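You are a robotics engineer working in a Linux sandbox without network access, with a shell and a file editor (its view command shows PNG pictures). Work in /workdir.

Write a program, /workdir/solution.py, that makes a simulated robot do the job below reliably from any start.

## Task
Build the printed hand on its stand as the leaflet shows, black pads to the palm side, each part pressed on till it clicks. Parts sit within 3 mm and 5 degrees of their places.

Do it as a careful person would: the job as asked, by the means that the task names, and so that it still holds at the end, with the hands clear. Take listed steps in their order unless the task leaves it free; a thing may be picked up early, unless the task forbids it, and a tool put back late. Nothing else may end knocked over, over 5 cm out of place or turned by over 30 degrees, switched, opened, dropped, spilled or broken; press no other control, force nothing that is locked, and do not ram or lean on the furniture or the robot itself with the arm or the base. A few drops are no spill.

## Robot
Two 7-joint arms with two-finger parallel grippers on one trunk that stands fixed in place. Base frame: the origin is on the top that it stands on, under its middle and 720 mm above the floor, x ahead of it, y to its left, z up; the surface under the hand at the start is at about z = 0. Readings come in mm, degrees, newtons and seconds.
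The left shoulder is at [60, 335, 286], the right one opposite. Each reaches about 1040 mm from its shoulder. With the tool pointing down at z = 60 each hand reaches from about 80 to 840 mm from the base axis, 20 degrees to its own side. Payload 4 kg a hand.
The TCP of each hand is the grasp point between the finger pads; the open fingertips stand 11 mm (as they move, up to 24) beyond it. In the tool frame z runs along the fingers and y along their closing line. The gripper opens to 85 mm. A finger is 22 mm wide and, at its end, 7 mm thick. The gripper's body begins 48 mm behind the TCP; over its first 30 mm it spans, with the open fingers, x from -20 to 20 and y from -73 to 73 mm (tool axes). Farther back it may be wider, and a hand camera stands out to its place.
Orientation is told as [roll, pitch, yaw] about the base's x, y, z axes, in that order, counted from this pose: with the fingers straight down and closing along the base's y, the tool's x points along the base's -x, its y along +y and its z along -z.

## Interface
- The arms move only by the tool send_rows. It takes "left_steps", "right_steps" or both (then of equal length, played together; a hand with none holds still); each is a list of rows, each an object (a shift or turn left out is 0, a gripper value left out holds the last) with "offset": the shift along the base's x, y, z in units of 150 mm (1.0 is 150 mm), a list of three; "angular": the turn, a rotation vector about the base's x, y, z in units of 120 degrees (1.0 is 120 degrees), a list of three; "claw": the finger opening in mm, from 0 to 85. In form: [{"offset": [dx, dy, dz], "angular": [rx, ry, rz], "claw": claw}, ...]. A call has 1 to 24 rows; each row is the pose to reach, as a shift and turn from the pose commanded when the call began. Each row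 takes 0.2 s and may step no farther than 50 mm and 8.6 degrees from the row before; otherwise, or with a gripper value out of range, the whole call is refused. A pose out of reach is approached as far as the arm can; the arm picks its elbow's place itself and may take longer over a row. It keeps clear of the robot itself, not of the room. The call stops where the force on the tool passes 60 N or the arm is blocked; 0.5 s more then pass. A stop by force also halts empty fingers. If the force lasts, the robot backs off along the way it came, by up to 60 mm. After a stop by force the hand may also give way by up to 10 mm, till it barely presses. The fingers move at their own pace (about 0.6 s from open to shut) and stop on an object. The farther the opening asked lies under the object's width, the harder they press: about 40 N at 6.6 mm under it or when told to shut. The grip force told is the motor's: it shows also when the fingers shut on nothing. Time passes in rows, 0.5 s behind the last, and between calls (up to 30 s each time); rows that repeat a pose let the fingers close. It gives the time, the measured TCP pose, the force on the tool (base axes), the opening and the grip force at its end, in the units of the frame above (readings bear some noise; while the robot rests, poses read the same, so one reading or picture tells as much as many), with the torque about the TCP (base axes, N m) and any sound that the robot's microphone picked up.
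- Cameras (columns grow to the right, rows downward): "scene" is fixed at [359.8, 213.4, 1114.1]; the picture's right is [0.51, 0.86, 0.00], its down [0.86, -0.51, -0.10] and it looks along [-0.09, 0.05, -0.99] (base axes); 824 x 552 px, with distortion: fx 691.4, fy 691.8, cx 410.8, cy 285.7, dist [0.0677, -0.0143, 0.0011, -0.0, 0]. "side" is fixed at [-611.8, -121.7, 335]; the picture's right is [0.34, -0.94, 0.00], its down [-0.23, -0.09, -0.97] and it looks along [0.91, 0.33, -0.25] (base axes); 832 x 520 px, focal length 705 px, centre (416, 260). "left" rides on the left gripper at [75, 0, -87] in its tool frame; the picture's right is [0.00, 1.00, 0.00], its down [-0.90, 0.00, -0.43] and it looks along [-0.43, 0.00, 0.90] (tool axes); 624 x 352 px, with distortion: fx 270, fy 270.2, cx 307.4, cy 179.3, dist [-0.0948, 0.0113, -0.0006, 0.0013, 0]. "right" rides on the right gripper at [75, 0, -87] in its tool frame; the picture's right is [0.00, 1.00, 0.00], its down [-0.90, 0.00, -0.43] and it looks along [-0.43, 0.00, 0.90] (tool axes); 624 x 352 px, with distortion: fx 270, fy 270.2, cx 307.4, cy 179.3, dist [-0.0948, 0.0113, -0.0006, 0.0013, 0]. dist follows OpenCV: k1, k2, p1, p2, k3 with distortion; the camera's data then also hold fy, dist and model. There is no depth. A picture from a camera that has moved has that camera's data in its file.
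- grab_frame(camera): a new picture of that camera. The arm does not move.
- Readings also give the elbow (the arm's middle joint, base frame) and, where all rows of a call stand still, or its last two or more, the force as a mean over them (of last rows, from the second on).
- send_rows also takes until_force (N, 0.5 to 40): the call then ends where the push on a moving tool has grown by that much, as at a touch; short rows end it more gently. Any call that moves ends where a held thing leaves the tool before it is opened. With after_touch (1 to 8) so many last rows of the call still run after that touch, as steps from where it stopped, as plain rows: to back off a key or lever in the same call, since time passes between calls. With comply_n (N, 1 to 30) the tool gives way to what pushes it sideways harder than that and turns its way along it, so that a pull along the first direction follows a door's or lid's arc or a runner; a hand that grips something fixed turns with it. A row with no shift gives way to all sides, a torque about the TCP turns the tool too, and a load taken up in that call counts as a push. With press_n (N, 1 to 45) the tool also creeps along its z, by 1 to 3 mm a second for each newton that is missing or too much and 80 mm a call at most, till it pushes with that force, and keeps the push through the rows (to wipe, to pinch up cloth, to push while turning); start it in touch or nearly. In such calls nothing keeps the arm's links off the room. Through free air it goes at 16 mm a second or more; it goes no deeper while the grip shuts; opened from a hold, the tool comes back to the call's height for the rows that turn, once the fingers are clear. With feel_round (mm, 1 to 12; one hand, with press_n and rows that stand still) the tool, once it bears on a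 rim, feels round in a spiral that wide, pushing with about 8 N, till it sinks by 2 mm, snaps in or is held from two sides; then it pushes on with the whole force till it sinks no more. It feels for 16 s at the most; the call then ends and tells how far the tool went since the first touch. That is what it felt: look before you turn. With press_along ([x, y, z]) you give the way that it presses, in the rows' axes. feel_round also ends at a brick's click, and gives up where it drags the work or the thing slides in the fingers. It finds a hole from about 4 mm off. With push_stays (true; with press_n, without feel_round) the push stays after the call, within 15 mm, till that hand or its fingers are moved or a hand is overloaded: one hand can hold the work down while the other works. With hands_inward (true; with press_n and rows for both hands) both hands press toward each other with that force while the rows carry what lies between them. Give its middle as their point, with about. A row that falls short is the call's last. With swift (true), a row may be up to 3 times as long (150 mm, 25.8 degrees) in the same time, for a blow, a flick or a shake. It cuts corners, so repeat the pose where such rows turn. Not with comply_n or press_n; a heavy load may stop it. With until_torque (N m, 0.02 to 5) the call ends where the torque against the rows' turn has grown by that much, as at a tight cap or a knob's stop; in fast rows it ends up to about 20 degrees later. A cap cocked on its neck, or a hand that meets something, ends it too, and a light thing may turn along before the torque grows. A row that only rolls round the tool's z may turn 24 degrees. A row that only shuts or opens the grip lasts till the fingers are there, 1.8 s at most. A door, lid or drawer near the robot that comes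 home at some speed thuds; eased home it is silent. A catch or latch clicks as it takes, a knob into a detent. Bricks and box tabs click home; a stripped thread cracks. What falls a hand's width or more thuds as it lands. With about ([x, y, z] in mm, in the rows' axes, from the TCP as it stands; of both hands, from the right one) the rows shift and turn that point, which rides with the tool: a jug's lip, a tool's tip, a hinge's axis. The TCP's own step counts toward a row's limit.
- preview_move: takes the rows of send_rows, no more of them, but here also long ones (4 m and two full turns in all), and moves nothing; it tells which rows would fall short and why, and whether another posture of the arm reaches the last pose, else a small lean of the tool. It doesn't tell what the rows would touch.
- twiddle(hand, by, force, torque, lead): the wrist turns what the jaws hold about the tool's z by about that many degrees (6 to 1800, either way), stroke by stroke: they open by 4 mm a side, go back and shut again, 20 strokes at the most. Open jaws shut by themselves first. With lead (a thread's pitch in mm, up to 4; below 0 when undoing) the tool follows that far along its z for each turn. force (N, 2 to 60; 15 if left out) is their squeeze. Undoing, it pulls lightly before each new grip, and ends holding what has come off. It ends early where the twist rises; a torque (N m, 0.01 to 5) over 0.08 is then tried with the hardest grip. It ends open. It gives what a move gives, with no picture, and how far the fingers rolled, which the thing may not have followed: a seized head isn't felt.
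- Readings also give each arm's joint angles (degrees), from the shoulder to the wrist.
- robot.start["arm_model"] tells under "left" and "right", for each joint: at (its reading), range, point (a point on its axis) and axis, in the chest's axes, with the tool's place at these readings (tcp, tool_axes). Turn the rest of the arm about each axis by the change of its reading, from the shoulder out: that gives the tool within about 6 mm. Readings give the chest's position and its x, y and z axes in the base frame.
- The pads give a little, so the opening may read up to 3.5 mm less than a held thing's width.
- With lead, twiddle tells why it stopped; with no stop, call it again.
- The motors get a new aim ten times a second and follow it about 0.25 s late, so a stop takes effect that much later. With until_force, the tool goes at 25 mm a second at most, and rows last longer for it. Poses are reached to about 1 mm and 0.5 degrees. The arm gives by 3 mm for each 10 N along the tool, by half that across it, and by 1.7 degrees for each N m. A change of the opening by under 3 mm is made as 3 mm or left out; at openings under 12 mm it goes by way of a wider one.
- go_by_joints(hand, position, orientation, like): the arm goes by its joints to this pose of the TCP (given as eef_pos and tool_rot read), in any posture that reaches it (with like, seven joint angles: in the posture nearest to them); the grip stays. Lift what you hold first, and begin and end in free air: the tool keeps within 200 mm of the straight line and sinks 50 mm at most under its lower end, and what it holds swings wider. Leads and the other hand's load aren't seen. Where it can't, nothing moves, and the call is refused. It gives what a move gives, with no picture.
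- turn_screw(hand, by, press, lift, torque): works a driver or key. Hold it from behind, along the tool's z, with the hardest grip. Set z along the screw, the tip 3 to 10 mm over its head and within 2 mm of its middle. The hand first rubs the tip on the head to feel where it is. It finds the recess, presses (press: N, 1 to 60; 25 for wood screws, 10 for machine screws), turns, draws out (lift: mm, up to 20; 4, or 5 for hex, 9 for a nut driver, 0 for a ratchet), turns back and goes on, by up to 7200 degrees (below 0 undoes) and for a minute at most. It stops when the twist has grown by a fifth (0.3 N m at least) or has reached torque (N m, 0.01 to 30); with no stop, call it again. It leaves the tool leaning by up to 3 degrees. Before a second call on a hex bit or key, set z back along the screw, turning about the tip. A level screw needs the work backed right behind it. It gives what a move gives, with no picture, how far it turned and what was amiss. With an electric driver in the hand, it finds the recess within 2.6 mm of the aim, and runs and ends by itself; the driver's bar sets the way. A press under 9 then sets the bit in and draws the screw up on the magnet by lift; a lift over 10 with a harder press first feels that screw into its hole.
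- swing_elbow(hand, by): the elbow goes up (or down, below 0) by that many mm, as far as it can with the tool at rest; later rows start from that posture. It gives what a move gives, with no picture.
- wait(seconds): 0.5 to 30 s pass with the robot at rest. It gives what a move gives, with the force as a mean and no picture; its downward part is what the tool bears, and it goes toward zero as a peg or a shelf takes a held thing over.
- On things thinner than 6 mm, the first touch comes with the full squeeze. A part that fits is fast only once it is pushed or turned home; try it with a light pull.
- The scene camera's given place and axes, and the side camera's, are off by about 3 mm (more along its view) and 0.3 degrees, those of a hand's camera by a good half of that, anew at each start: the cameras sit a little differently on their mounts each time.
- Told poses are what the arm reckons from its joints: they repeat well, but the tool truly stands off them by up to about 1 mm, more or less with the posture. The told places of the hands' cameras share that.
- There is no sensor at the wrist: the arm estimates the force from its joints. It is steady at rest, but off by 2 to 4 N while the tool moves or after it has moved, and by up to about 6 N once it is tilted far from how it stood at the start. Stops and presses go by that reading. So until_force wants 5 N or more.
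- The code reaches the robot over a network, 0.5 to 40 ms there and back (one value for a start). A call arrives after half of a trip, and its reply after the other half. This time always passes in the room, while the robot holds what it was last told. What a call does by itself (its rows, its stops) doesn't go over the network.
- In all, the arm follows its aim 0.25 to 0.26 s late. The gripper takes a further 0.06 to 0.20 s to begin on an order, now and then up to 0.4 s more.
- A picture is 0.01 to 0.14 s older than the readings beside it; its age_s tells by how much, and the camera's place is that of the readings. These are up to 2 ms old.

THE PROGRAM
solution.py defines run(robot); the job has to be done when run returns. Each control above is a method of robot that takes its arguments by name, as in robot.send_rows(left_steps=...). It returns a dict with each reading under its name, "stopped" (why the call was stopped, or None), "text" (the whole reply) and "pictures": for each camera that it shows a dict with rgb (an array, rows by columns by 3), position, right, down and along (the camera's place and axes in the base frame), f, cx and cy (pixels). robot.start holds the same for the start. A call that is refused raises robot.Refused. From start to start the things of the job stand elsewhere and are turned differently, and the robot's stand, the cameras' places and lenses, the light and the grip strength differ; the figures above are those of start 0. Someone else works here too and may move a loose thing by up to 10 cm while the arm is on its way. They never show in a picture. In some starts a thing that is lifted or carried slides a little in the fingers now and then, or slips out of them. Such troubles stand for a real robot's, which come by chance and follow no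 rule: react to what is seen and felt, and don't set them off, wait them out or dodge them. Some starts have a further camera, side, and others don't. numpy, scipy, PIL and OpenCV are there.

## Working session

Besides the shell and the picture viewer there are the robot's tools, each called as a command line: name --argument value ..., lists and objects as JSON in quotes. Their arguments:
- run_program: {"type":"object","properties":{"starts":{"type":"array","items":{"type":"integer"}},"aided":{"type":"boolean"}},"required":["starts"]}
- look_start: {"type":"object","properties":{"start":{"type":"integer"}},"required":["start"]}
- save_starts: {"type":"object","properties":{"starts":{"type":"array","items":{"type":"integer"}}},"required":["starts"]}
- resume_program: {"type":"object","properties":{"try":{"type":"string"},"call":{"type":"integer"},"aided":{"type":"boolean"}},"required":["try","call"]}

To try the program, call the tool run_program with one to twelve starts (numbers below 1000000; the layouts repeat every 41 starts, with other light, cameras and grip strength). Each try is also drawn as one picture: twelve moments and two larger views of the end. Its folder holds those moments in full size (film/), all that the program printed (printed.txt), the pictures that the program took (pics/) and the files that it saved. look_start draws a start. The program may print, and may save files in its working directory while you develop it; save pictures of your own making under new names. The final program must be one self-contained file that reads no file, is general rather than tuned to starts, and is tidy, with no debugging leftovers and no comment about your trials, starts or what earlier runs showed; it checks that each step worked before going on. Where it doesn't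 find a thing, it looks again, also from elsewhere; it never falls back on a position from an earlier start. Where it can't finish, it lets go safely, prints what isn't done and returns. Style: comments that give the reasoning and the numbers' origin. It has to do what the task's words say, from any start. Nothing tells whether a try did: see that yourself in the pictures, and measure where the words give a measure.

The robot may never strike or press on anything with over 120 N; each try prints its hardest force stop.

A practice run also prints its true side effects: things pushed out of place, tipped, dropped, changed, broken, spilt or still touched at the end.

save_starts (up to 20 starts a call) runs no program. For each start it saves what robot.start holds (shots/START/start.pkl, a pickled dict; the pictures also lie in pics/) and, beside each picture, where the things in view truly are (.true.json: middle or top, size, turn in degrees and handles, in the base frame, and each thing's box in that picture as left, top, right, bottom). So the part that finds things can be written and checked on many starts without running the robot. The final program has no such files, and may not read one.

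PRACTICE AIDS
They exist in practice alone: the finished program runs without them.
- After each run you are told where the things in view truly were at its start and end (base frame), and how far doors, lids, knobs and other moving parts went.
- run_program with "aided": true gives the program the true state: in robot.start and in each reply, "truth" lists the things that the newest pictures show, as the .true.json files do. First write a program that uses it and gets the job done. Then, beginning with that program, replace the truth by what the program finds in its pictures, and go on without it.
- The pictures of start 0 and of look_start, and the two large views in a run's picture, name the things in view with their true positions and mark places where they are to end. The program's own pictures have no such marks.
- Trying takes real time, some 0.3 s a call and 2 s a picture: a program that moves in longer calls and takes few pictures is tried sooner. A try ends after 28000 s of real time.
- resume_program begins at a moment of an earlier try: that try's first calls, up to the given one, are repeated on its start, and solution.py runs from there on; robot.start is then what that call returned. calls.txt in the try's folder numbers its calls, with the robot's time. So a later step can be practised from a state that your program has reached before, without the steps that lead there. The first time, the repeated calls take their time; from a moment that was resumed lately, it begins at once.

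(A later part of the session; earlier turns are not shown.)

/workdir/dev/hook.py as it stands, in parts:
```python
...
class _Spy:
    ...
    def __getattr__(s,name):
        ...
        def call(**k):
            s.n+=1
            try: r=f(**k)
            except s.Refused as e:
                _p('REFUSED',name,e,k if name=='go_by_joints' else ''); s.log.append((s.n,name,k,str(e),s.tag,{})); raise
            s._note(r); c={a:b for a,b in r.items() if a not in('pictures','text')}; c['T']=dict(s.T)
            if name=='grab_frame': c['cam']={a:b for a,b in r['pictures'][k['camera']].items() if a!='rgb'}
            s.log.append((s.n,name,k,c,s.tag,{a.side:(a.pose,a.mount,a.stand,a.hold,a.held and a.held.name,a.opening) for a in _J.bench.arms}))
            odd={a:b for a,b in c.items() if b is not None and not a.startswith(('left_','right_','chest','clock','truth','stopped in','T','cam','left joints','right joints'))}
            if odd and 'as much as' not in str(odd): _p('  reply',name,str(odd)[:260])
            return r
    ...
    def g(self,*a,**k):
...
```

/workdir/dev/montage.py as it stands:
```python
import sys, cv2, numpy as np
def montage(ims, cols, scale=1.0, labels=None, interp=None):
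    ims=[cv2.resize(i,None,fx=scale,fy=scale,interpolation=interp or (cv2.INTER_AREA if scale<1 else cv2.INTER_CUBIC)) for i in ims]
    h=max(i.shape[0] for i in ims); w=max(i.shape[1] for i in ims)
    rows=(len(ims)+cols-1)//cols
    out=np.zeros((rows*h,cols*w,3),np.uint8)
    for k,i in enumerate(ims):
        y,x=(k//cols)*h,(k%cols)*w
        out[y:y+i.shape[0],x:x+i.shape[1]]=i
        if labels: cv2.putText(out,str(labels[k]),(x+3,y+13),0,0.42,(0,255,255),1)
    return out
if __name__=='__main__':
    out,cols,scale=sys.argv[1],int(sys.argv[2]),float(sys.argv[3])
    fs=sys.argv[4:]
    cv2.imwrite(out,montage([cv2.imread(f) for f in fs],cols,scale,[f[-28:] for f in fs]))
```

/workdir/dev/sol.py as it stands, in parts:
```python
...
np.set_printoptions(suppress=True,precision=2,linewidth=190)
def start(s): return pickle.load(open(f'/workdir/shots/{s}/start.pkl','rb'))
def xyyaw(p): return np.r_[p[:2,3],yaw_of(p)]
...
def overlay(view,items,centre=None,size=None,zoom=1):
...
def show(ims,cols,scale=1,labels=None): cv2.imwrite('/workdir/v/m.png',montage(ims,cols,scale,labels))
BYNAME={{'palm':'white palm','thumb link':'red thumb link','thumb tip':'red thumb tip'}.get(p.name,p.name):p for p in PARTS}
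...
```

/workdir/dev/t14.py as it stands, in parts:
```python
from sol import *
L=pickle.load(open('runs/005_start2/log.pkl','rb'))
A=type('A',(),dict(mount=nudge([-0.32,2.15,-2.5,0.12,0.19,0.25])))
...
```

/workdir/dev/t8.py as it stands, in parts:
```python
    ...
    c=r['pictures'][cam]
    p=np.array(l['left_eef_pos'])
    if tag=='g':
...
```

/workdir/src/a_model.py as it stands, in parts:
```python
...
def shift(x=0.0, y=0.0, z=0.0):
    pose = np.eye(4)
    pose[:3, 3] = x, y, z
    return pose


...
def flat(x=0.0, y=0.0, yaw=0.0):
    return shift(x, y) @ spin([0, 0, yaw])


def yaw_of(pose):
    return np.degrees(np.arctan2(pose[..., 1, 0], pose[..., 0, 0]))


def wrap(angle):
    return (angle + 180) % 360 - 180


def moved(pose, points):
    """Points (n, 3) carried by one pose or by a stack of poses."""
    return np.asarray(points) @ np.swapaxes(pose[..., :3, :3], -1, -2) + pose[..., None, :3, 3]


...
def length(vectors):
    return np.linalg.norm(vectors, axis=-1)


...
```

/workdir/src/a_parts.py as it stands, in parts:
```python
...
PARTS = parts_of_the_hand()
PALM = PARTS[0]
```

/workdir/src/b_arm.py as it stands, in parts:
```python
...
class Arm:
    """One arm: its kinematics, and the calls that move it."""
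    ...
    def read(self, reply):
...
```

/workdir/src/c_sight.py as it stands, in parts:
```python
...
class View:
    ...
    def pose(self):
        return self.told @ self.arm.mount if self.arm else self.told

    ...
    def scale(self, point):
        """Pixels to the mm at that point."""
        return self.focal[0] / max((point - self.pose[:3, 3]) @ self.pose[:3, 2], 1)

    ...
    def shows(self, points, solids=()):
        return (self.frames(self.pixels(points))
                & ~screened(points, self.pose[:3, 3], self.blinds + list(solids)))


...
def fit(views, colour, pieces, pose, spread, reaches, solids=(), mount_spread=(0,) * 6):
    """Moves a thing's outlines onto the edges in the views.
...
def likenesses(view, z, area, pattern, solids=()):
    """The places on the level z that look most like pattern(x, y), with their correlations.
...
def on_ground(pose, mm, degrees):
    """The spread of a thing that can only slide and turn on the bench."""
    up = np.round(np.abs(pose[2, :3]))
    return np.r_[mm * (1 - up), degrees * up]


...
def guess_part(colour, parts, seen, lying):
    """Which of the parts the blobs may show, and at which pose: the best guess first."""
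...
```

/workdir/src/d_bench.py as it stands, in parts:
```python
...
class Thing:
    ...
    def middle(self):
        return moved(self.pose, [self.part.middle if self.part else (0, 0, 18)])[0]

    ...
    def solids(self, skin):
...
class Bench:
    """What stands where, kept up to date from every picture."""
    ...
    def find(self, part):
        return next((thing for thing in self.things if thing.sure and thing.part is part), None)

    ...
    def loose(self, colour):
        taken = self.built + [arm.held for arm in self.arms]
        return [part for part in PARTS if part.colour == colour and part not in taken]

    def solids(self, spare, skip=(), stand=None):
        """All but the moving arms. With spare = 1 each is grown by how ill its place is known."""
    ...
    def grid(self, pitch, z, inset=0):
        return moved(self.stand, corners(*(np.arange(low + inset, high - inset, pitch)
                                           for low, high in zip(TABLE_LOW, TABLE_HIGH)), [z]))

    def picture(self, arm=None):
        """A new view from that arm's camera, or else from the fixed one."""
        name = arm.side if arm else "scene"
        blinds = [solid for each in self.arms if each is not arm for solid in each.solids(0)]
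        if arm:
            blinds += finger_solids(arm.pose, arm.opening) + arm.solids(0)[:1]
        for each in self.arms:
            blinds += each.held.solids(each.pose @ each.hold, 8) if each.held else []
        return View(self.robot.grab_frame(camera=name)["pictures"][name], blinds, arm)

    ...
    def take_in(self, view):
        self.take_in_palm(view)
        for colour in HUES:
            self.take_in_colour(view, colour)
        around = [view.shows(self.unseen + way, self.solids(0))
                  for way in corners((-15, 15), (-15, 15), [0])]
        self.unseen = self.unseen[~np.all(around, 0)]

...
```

View /workdir/runs/014_start3/film.png

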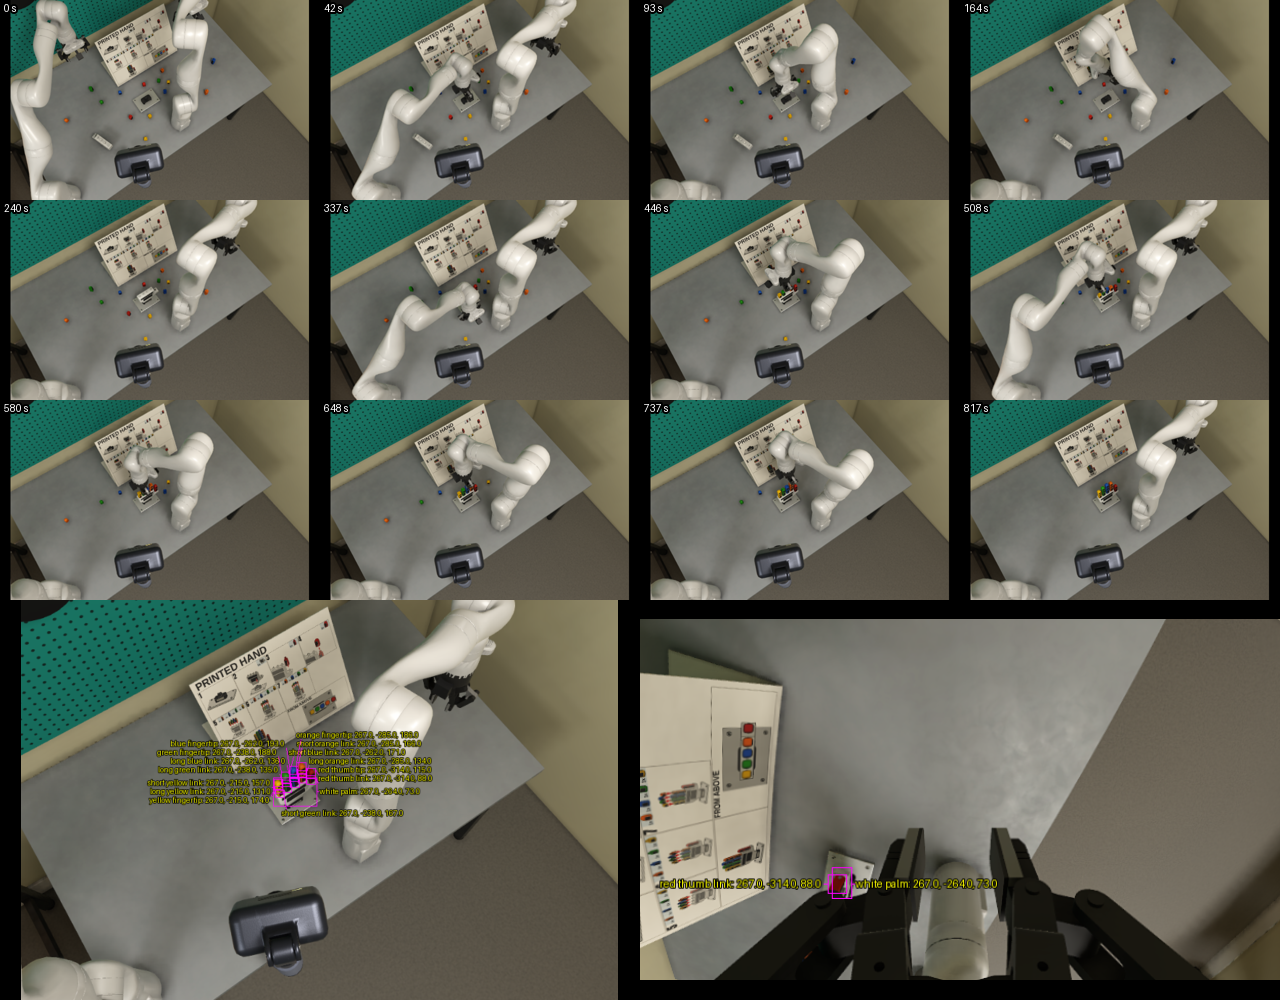

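```bash
cd /workdir && sed -i "s/'stopped in','T','cam'/'stopped in','T','cam','taken'/" dev/hook.py && for s in 3 20 0; do grep -v taken runs/014_start$s/out.txt | grep -E "measure_hold|touch|SETB|press st" | cut -c1-120 | sed 's/measure_hold/mh/; s/press stopped in row.*/FEEL/' | tail -n +$([ $s = 3 ] && echo 14 || echo 1); echo; done; grep -v taken runs/014_start12/out.txt | cut -c1-160 | head -24; ls runs/014_start3/pics | head -5
```

```text
[154 360] FEEL
[170 384] mh err[ 2.2 -0.4 -1. ] yaw1 tilt1/0 (103, 63) change 1.5 hold [ 7.4 -0.7 42.1] w18.4
[188 410] mh err[ 1.   0.3 -0.4] yaw-0 tilt1/0 (78, 62) change 0.8 hold [ 0.5  0.7 42.3] w18.4
[190 413] touch True at [-0.1  0.   0.9] F[-1.6, 1.1, 1.5]
[203 431] mh err[ 1.6  0.1 -0.7] yaw-2 tilt1/0 (87, 51) change 1.2 hold [ 0.5  0.6 43.8] w18.4
[205 434] touch True at [ 1.2 -0.3  6.1] F[-1.9, -1.0, 1.8]
[206 443]   reply send_rows {'stopped': 'stopped in row 5 (right hand): it sank and bears again, or is held from two sid
[206 443] FEEL
[212 452] SETBACK the long blue link isn't where it was
[225 473] mh err[ 0.9  0.5 -0.4] yaw-2 tilt2/0 (95, 47) change 0.9 hold [-0.7  0.5 46.1] w18.4
[227 476] touch True at [ 1.1 -0.4  1. ] F[-1.7, 0.8, 1.9]
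[243 508] mh err[-2.4 -0.1 -2.4] yaw0 tilt1/1 (63, 52) change 2.7 hold [-1.5  0.2 29.6] w18.4
[245 511] touch True at [ 0.3 -0.1  7.9] F[1.5, -2.1, 1.1]
[246 517]   reply send_rows {'stopped': 'stopped in row 5 (left hand): it sank and bears again, or is held from two side
[246 517] FEEL
[260 542] mh err[ 1.5  0.3 -1.6] yaw-2 tilt0/0 (63, 62) change 2.6 hold [-1.5  0.5 30.5] w18.8
[262 545] touch True at [ 0.4 -0.1 -0. ] F[0.3, 0.0, 3.2]
[277 570] mh err[-1.3  0.2 -1.2] yaw1 tilt1/1 (43, 84) change 2.2 hold [-1.6 -0.6 31.2] w18.4
[279 573] touch True at [-1.3 -0.3  5.9] F[-1.7, 2.4, 0.3]
[280 580]   reply send_rows {'stopped': 'stopped in row 5 (right hand): it sank and bears again, or is held from two sid
[280 580] FEEL
[294 599] mh err[4.4 0.4 0.5] yaw0 tilt0/0 (88, 49) change 0.9 hold [11.8 -0.4 27.1] w18.4
[316 637] mh err[-1.2 -0.5 -1.6] yaw1 tilt1/1 (71, 57) change 1.6 hold [-1.1 -0.3 33.8] w18.8
[318 640] touch True at [0.1 0.5 8.4] F[0.0, 0.6, 1.5]
[319 646]   reply send_rows {'stopped': 'stopped in row 5 (right hand): it sank and bears again, or is held from two sid
[319 646] FEEL
[329 664] SETBACK the yellow fingertip isn't where it was
[350 697] mh err[ 2.3  0.3 -1.6] yaw0 tilt1/1 (61, 51) change 2.1 hold [-1.9  0.6 28.2] w18.8
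[352 700] touch True at [-0.1  0.6  9.1] F[-1.5, 1.0, 1.5]
[353 705]   reply send_rows {'stopped': 'stopped in row 5 (right hand): it sank and bears again, or is held from two sid
[353 705] FEEL
[365 726] mh err[-1.3  0.7 -0.2] yaw-0 tilt4/0 (58, 54) change 2.8 hold [-1.4 -0.8 29.1] w18.4
[367 729] touch True at [-0.4  0.2 10. ] F[-0.2, 1.9, 1.7]
[368 735]   reply send_rows {'stopped': 'stopped in row 5 (right hand): it sank and bears again, or is held from two sid
[368 735] FEEL
[380 753] mh err[-1.1 -0.  -0.2] yaw0 tilt1/0 (50, 68) change 0.9 hold [-1.9 -0.1 26.4] w18.4
[382 756] touch True at [-0.9 -0.3  1.8] F[-1.6, 1.2, 2.0]
[389 766] SETBACK the blue fingertip isn't where it was
[405 800] mh err[ 2.6 -0.5 -2.1] yaw-2 tilt4/0 (53, 64) change 2.4 hold [-2.3 -0.1 28.4] w18.8
[407 802] touch True at [ 0.2 -0.   8.9] F[-0.2, -0.2, 0.1]
[408 810]   reply send_rows {'stopped': 'stopped in row 5 (right hand): it sank and bears again, or is held from two sid
[408 810] FEEL

[69 191] mh err[ 1.5 -0.5 -0.3] yaw-0 tilt1/1 (140, 20) change 0.9 hold [-0.1 -0.  84.5] w26.0
[72 195] touch True at [0.3 0.2 1.7] F[-1.1, 1.0, 1.3]
[84 222] mh err[ 1.6 -0.7  1. ] yaw2 tilt1/1 (85, 55) change 1.5 hold [ 1.8  0.3 36.9] w18.5
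[87 226] touch True at [-0.3 -0.4  0.8] F[-0.8, -0.8, -2.3]
[100 253] mh err[ 0.7 -0.1 -0.6] yaw-0 tilt3/1 (51, 55) change 0.4 hold [-5.7 -0.  29.2] w18.8
[122 289] mh err[ 2.6 -0.3 -0.7] yaw0 tilt0/0 (62, 68) change 1.0 hold [-1.3  0.2 27. ] w18.5
[124 292] touch True at [1.3 0.2 1.4] F[1.3, -0.4, -0.3]
[138 312] mh err[-0.2  1.1 -0.8] yaw1 tilt2/1 (100, 75) change 1.1 hold [ 5.5  1.  34.4] w18.5
[157 342] mh err[ 2.2  0.3 -1.2] yaw-0 tilt1/1 (56, 77) change 3.5 hold [-3.7 -0.2 36.2] w18.5
[159 345] touch True at [-0.3  0.7  8.5] F[0.8, 1.2, -0.6]
[160 350]   reply send_rows {'stopped': 'stopped in row 5 (right hand): it sank and bears again, or is held from two sid
[160 350] FEEL
[172 372] mh err[ 0.1 -0.5 -1.3] yaw-1 tilt1/0 (79, 63) change 1.1 hold [-0.3 -0.2 42.9] w18.5
[174 375] touch True at [0.2 0.1 9. ] F[-2.1, 1.5, 1.4]
[175 379]   reply send_rows {'stopped': 'stopped in row 5 (right hand): it sank and bears again, or is held from two sid
[175 379] FEEL
[190 404] mh err[ 1.  -0.5 -0.2] yaw-1 tilt1/0 (123, 30) change 0.6 hold [15.5 -0.1 39.3] w18.5
[213 446] mh err[ 2.7 -0.4 -1.9] yaw-1 tilt1/1 (81, 62) change 2.4 hold [-1.6 -0.3 44.4] w18.5
[215 449] touch True at [ 0.1 -0.   8.1] F[-1.1, -0.3, 1.5]
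[216 458]   reply send_rows {'stopped': 'stopped in row 5 (right hand): it sank and bears again, or is held from two sid
[216 458] FEEL
[232 492] mh err[ 0.6 -1.1 -0.5] yaw0 tilt1/0 (74, 76) change 1.3 hold [-1.5 -0.2 46.8] w18.5
[234 495] touch True at [ 0.8 -0.3  0.4] F[0.9, -1.0, 0.6]
[248 519] mh err[-2.9 -0.6 -2.2] yaw-1 tilt1/0 (70, 51) change 2.4 hold [-1.3 -0.1 28.7] w18.5
[250 523] touch True at [-1.   0.2 -0.4] F[0.1, 1.6, -0.4]
[261 544] SETBACK the short orange link isn't where it was
[277 574] mh err[ 0.5 -0.4  0. ] yaw0 tilt1/1 (63, 39) change 0.5 hold [ 3.2  0.2 28.9] w18.8
[296 613] mh err[-2.9 -0.4 -2.6] yaw-0 tilt1/1 (68, 61) change 2.5 hold [-1.6 -0.  30.9] w18.8
[298 616] touch True at [ 0.4 -0.4  7.7] F[-0.4, 2.0, -0.5]
[299 622]   reply send_rows {'stopped': 'stopped in row 5 (left hand): it sank and bears again, or is held from two side
[299 622] FEEL
[312 638] mh err[-0.4 -1.  -0.6] yaw0 tilt2/1 (47, 82) change 1.1 hold [-1.   0.5 30.6] w18.8
[314 642] touch True at [-0.6 -0.   0.7] F[-0.6, 3.2, -0.9]
[326 665] SETBACK the short blue link isn't where it was
[346 699] mh err[ 3.2 -0.1 -2.1] yaw-0 tilt2/1 (69, 58) change 4.2 hold [-3.1 -0.3 33.9] w18.5
[348 702] touch True at [-0.4  0.5  7.8] F[-2.0, 0.3, 1.2]
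[349 708]   reply send_rows {'stopped': 'stopped in row 5 (right hand): it sank and bears again, or is held from two sid
[349 708] FEEL
[363 729] mh err[-1.  -0.2 -1.1] yaw-1 tilt1/0 (59, 54) change 1.6 hold [-1.  -0.3 28.8] w18.8
[365 733] touch True at [-0.5  0.4 -0. ] F[-0.4, -0.3, 1.6]
[379 757] mh err[ 1.7  0.5 -0.1] yaw-0 tilt1/0 (65, 55) change 2.0 hold [-2.4  0.4 26.7] w18.5
[381 760] touch True at [-0.2  0.3  1.8] F[-1.1, 1.0, 1.7]
[395 781] mh err[ 2.5  0.1 -0.8] yaw1 tilt1/0 (64, 54) change 1.3 hold [-2.3  0.2 27.8] w18.8
[400 786] touch True at [-0.3  0.5  8.9] F[-1.5, 2.2, 1.7]
[401 791]   reply send_rows {'stopped': 'stopped in row 5 (right hand): it sank and bears again, or is held from two sid
[401 791] FEEL
[413 815] mh err[ 2.9 -0.1 -2.1] yaw-1 tilt2/0 (55, 63) change 3.3 hold [-3.2  0.  28.8] w18.8
[416 818] touch True at [-0.4  0.6  8.5] F[-2.4, 1.1, 1.7]
[417 824]   reply send_rows {'stopped': 'stopped in row 5 (right hand): it sank and bears again, or is held from two sid
[417 824] FEEL

[77 214] mh err[-0.4 -0.4  0. ] yaw-0 tilt1/1 (131, 29) change 0.9 hold [-0.  -0.  84.5] w26.0
[79 217] touch True at [-0.2  0.1  1. ] F[1.2, 0.3, 2.4]
[92 244] mh err[ 1.1  0.1 -0.5] yaw-1 tilt1/0 (84, 56) change 1.3 hold [-0.7 -0.3 38.6] w18.4
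[94 246] touch True at [-0.1  0.5  9.4] F[1.4, 0.1, 1.9]
[95 251]   reply send_rows {'stopped': 'stopped in row 5 (left hand): it sank and bears again, or is held from two sides
[95 251] FEEL
[108 272] mh err[0.9 0.3 0.2] yaw-0 tilt1/0 (75, 56) change 0.5 hold [-0.5  0.  27.2] w18.8
[110 275] touch True at [0.9 0.2 1.4] F[0.7, -0.5, 3.9]
[125 299] mh err[ 3.4  0.  -1.3] yaw-2 tilt2/1 (105, 49) change 1.1 hold [ 5.1  0.3 35.8] w18.4
[145 324] mh err[ 2.8 -0.6 -1.7] yaw-2 tilt1/0 (79, 52) change 2.0 hold [-0.4  0.1 37. ] w18.8
[147 327] touch True at [0.1 0.1 7.9] F[1.0, -0.3, -1.2]
[148 332]   reply send_rows {'stopped': 'stopped in row 5 (right hand): it sank and bears again, or is held from two sid
[148 332] FEEL
[161 359] mh err[ 2.7 -0.5 -1.4] yaw-0 tilt0/0 (75, 67) change 1.9 hold [-1.9  0.2 43.3] w18.4
[163 362] touch True at [ 0.7 -0.4 -0.1] F[-0.5, -0.2, 0.3]
[177 386] mh err[ 1.5 -0.3  0.3] yaw178 tilt1/1 (81, 62) change 0.6 hold [-0.4 -0.2 42.9] w18.4
[179 389] touch True at [-0.2 -0.3 10.7] F[1.1, -0.1, 0.1]
[180 398]   reply send_rows {'stopped': 'stopped in row 5 (right hand): it sank and bears again, or is held from two sid
[180 398] FEEL
[181 400] SETBACK the long green link didn't click

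[23 57] calibrate left mount [-1.16, 0.1, 1.0, -0.23, -0.0, -0.16] stand [268.29, 50.09, 0.08, 0.0, 0.0, -89.87] leaflet [ 1.  -1.8  0.   0.   0.  -0.1] r?391,-
[36 100] calibrate right mount [-3.28, -1.87, -3.19, -0.31, 0.05, 0.09] stand [268.54, 49.95, 0.01, -0.0, -0.0, -90.14] leaflet [ 0.3 -0.7  0.   0.   0.  -0.1] 
[39 111] inspect True right r?391,-308 r3?337,152 o5?222,-365 o6?165,-229 y6?184,-90 g7?300,285 b?280,-202 b6?329,-214 b?285,353 b?276,-173 r?385,-286 sure 5+0
[41 115] inspect True right r4?397,-308 r3?337,152 o6?165,-228 y6?184,-89 g7?300,285 b5?281,-198 b?285,353 sure 7+0
[43 122] inspect True right r4?397,-308 o6?165,-228 y6?184,-89 g7?299,282 b5?281,-198 b7?292,358 sure 8+0
[45 128] inspect True right o6?166,-228 y6?185,-89 g7?299,282 b7?292,358 sure 10+0
[48 136] inspect True left o6?166,-228 y6?185,-89 b7?289,358 sure 11+0
[50 145] inspect True left b7?289,358 sure 13+0
[52 150] inspect True left  sure 14+0
[54 157] search True 205  sure 13+0
[59 171] search True 152  sure 12+0
[62 179] search True 134 g6?277,-114 sure 12+0
[65 184] inspect True right g6?288,-136 sure 12+0
[67 188] inspect True right  sure 13+0
[69 193] search True 123 g7?257,181 sure 13+0
[71 204] inspect True right g7?257,181 b?290,336 sure 13+0
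[73 208] inspect True right g5?242,174 sure 13+0
[77 219] search True 116 g5?242,174 sure 13+0
[80 228] inspect True left g5?242,175 sure 13+0
[82 238] inspect True left  sure 14+0
[84 242] search True 115  sure 14+0
[84 242] search False 115  sure 14+0
[84 242] search False 115  sure 14+0
[84 242] search False 115  sure 14+0
000_left.json
000_left.png
000_right.json
000_right.png
000_scene.json
```

```bash
cd /workdir && export OMP_NUM_THREADS=1 OPENBLAS_NUM_THREADS=1 && ls runs/014_start3/pics | sed -n '7,16p' | tr '\n' ' '; cat runs/014_start3/pics/001_scene.json | head -c 500; echo; cat > dev/rp.py <<'EOF'
# replay helpers: views of a logged run
from sol import *
import os,types
BYOWN={p.name:p for p in PARTS}; TN={p.name:n for n,p in BYNAME.items()}
class Run:
    def __init__(s,name):
        s.dir=glob.glob(f'/workdir/runs/*{name}')[-1] if not os.path.isdir(name) else name; s.name=os.path.basename(s.dir).replace('start','')
        s.log=pickle.load(open(s.dir+'/log.pkl','rb')); s.start=pickle.load(open(s.dir+'/start.pkl','rb'))
        s.files=[f for f in sorted(glob.glob(s.dir+'/pics/*.png')) if not os.path.basename(f).startswith('000')]
        s.grabs=[e for e in s.log if e[1]=='grab_frame']; assert len(s.files)==len(s.grabs),(len(s.files),len(s.grabs))
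        s.file={e[0]:f for e,f in zip(s.grabs,s.files)}
        s.last=[e for e in s.log if e[5]][-1][5]
    def e(s,n): return s.log[n-1]
    def pic(s,n): return dict(s.e(n)[3]['cam'],rgb=cv2.imread(s.file[n])[...,::-1])
    def arms(s,n):
        out={}
        rd=next((e[3] for e in s.log[:n][::-1] if isinstance(e[3],dict) and 'left_eef_pos' in e[3]),s.start)
        for side in('left','right'):
            a=Arm(s,side); a.read(rd); st=s.e(n)[5][side]
            a.pose,a.hold,a.held,a.opening=st[0],st[3],BYOWN.get(st[4]),st[5]; a.mount,a.stand=s.last[side][1:3]; out[side]=a
        return out
    def view(s,n):
        A=s.arms(n); b=Bench.__new__(Bench); b.arms=list(A.values()); cam=s.e(n)[2]['camera']
        b.robot=types.SimpleNamespace(grab_frame=lambda camera:{'pictures':{camera:s.pic(n)}})
        v=b.picture(A.get(cam)); v.n=n; v.run=s; return v
    def tagged(s,*tags): return [e[0] for e in s.grabs if e[4] in tags]
    def T(s,n): return s.e(n)[3]['T']
    def true(s,n,part):
        t=s.T(n)[TN[part.name]]; return shift(z=t['centre'][2]-part.height/2 if t['centre'][2]>part.height/2+2 else 0)@flat(*t['centre'][:2],t['yaw'])@shift(-14.3*(part is PALM))
def runs(*pats): return [Run(d) for p in pats for d in sorted(glob.glob(f'/workdir/runs/{p}')) if os.path.exists(d+'/log.pkl')]
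EOF
cat > /tmp/t.py <<'EOF'
import sys; sys.path.insert(0,'/workdir/dev')
from rp import *
r=Run('014_start20'); ims=[]
for n in (122,157,213,296,346,413):
    v=r.view(n); v.blinds=[]; a=v.arm; p=a.held
    b=fit([v],p.colour,p.pieces,a.pose@a.hold,(1.5,.3,1.5,.4,2,1),(9,5,3,2))
    ims.append(overlay(v,[(p.pieces,a.pose@a.hold,(255,0,255)),(p.pieces,b.pose,(255,255,255))],moved(b.pose,[p.middle])[0],120,4))
show(ims,3)
EOF
python /tmp/t.py
```

```text
000_side.json 000_side.png 001_scene.json 001_scene.png 004_scene.json 004_scene.png 005_left.json 005_left.png 006_right.json 006_right.png {"position": [-223.7, 0.7, 1431.8], "right": [-0.5675, -0.8234, 0.0], "down": [-0.7722, 0.5322, -0.3471], "along": [0.2858, -0.197, -0.9378], "f": 748.8, "cx": 410.8, "cy": 285.7, "fy": 749.2, "dist": [0.0677, -0.0143, 0.0011, -0.0, 0], "model": "radial", "age_s": 0.117}
```

View /workdir/v/m.png

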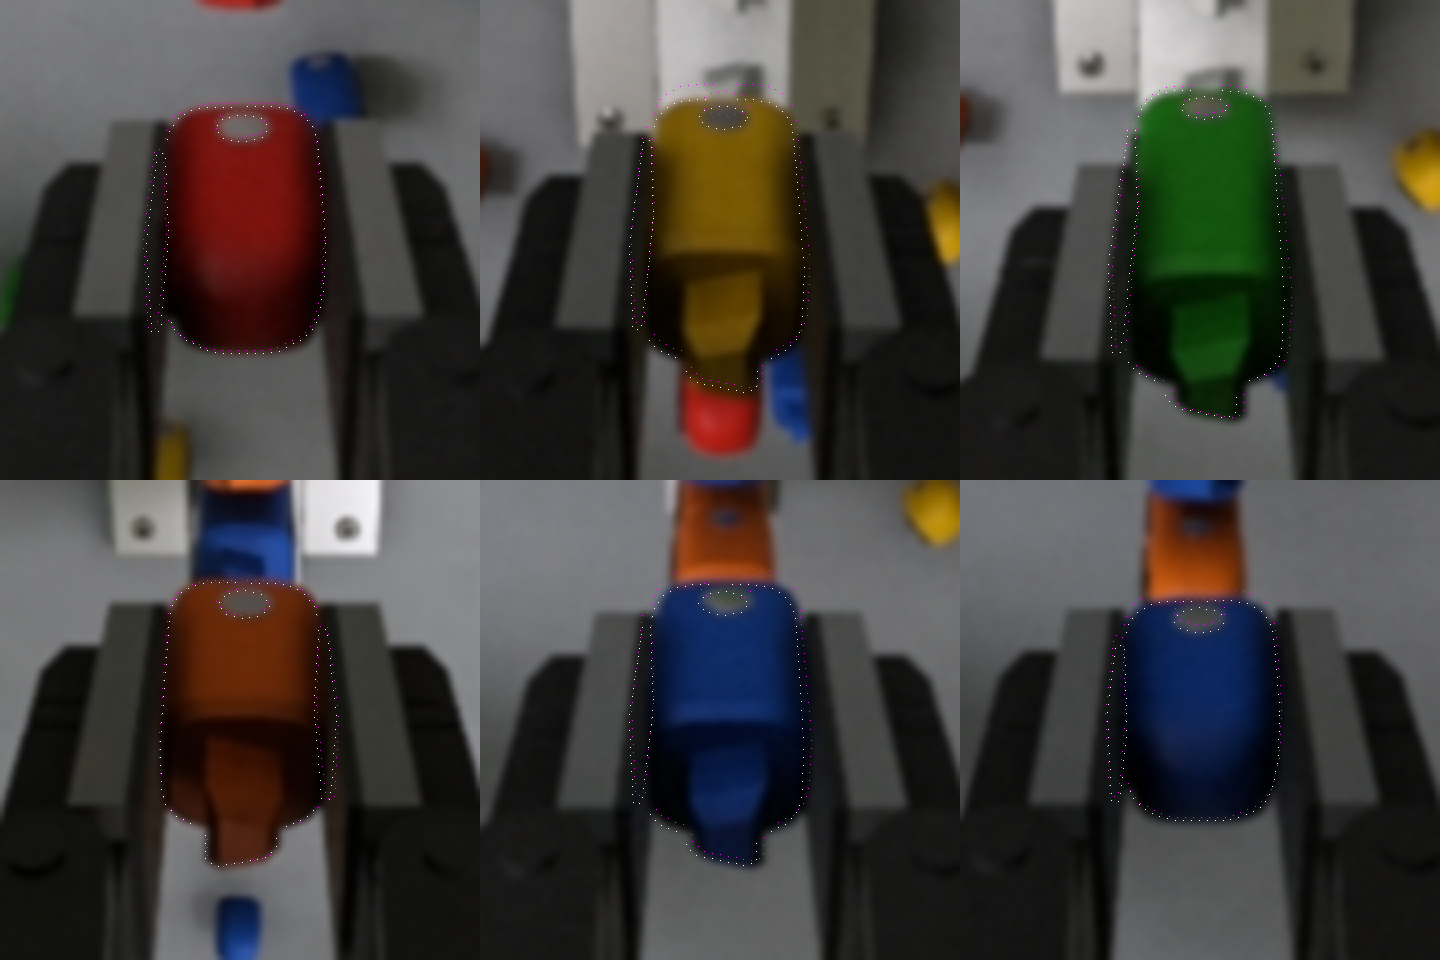

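```bash
cd /workdir && export OMP_NUM_THREADS=1 OPENBLAS_NUM_THREADS=1 && cat >> dev/rp.py <<'EOF'
def bench_of(r):
    b=Bench(r); A=r.arms(len(r.log)); b.arms=list(A.values())
    for a in b.arms: a.held=None
    st=A['right'].stand; b.stand=flat(*st[:2,3],yaw_of(st)); t=r.T(r.grabs[-1][0])['leaflet']; b.leaflet=flat(*t['centre'][:2],t['yaw']); return b
def terr(r,n,t):
    P=r.true(n,t.part); return np.r_[(t.pose-P)[:2,3],wrap(yaw_of(t.pose)-yaw_of(P))]
EOF
cat > /tmp/t.py <<'EOF'
import sys; sys.path.insert(0,'/workdir/dev')
from rp import *
r=Run('014_start0'); b=bench_of(r); ims=[]; p=BYOWN['long green link']
for n in r.tagged('calibrate','inspect','search','survey'):
    if n>70: break
    b.take_in(r.view(n)); t=b.find(p)
    if t:
        print(n,terr(r,n,t),[(x.view.n,x.area) for x in t.seen],[(round(g.cost),g.part.step,round(yaw_of(g.pose))) for g in guess_part('green',b.loose('green'),t.seen,False)])
        ims+=[overlay(x.view,[(p.pieces,t.pose,(255,255,255))],t.middle(),80,4) for x in t.seen]; break
for n in r.tagged('recheck'):
    if 165<n<177: v=r.view(n); ims.append(overlay(v,[],t.middle(),107,3))
r=Run('014_start12'); b=bench_of(r); P=r.true(r.grabs[-1][0],PALM)
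for e in r.grabs[:60]:
    v=r.view(e[0])
    if v.shows(moved(P,PALM.pieces[0].corners)).all():
        L=likenesses(v,84,b.grid(100,0,40),solids=b.solids(0),pattern=lambda x,y:(x<47)*(y<13)-0.45*(x<58)*(y<24))
        f=fit([v],'white',PALM.pieces[:1],P,on_ground(P,4,4),(4,3,2))
        print(e[0],e[2],[(round(float(s),2),round(length((q-P)[:2,3]))) for s,q in L[:4]],f[2:],round(120*v.scale(P[:3,3]+(0,0,84))))
        if len(ims)<12: ims.append(overlay(v,[(PALM.pieces,f.pose,(255,0,255))],P[:3,3]+(0,0,70),160,2))
show(ims,4)
EOF
python /tmp/t.py
```

```text
48 [   0.92   -0.58 -175.4 ] [(17, np.int32(2890)), (26, np.int32(1581)), (40, np.int32(1900)), (48, np.int32(418))] [(368, 5, -50), (536, 5, 132), (834, 5, 37), (1787, 5, -144), (1977, 6, 120), (1989, 6, -49), (2206, 6, 38), (2639, 6, -144)]
59 {'camera': 'left'} [(0.43, 87), (0.43, 13), (0.31, 79), (0.26, 564)] (31, 7) 73
77 {'camera': 'left'} [(0.2, 100), (0.2, 372), (0.2, 271), (0.19, 133)] (73, 4) 87
120 {'camera': 'left'} [(0.33, 248), (0.32, 252), (0.29, 652), (0.28, 371)] (112, 26) 151
128 {'camera': 'left'} [(0.27, 313), (0.26, 13), (0.25, 219), (0.23, 286)] (75, 9) 89
130 {'camera': 'left'} [(0.24, 12), (0.22, 275), (0.21, 180), (0.2, 143)] (67, 10) 80
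```

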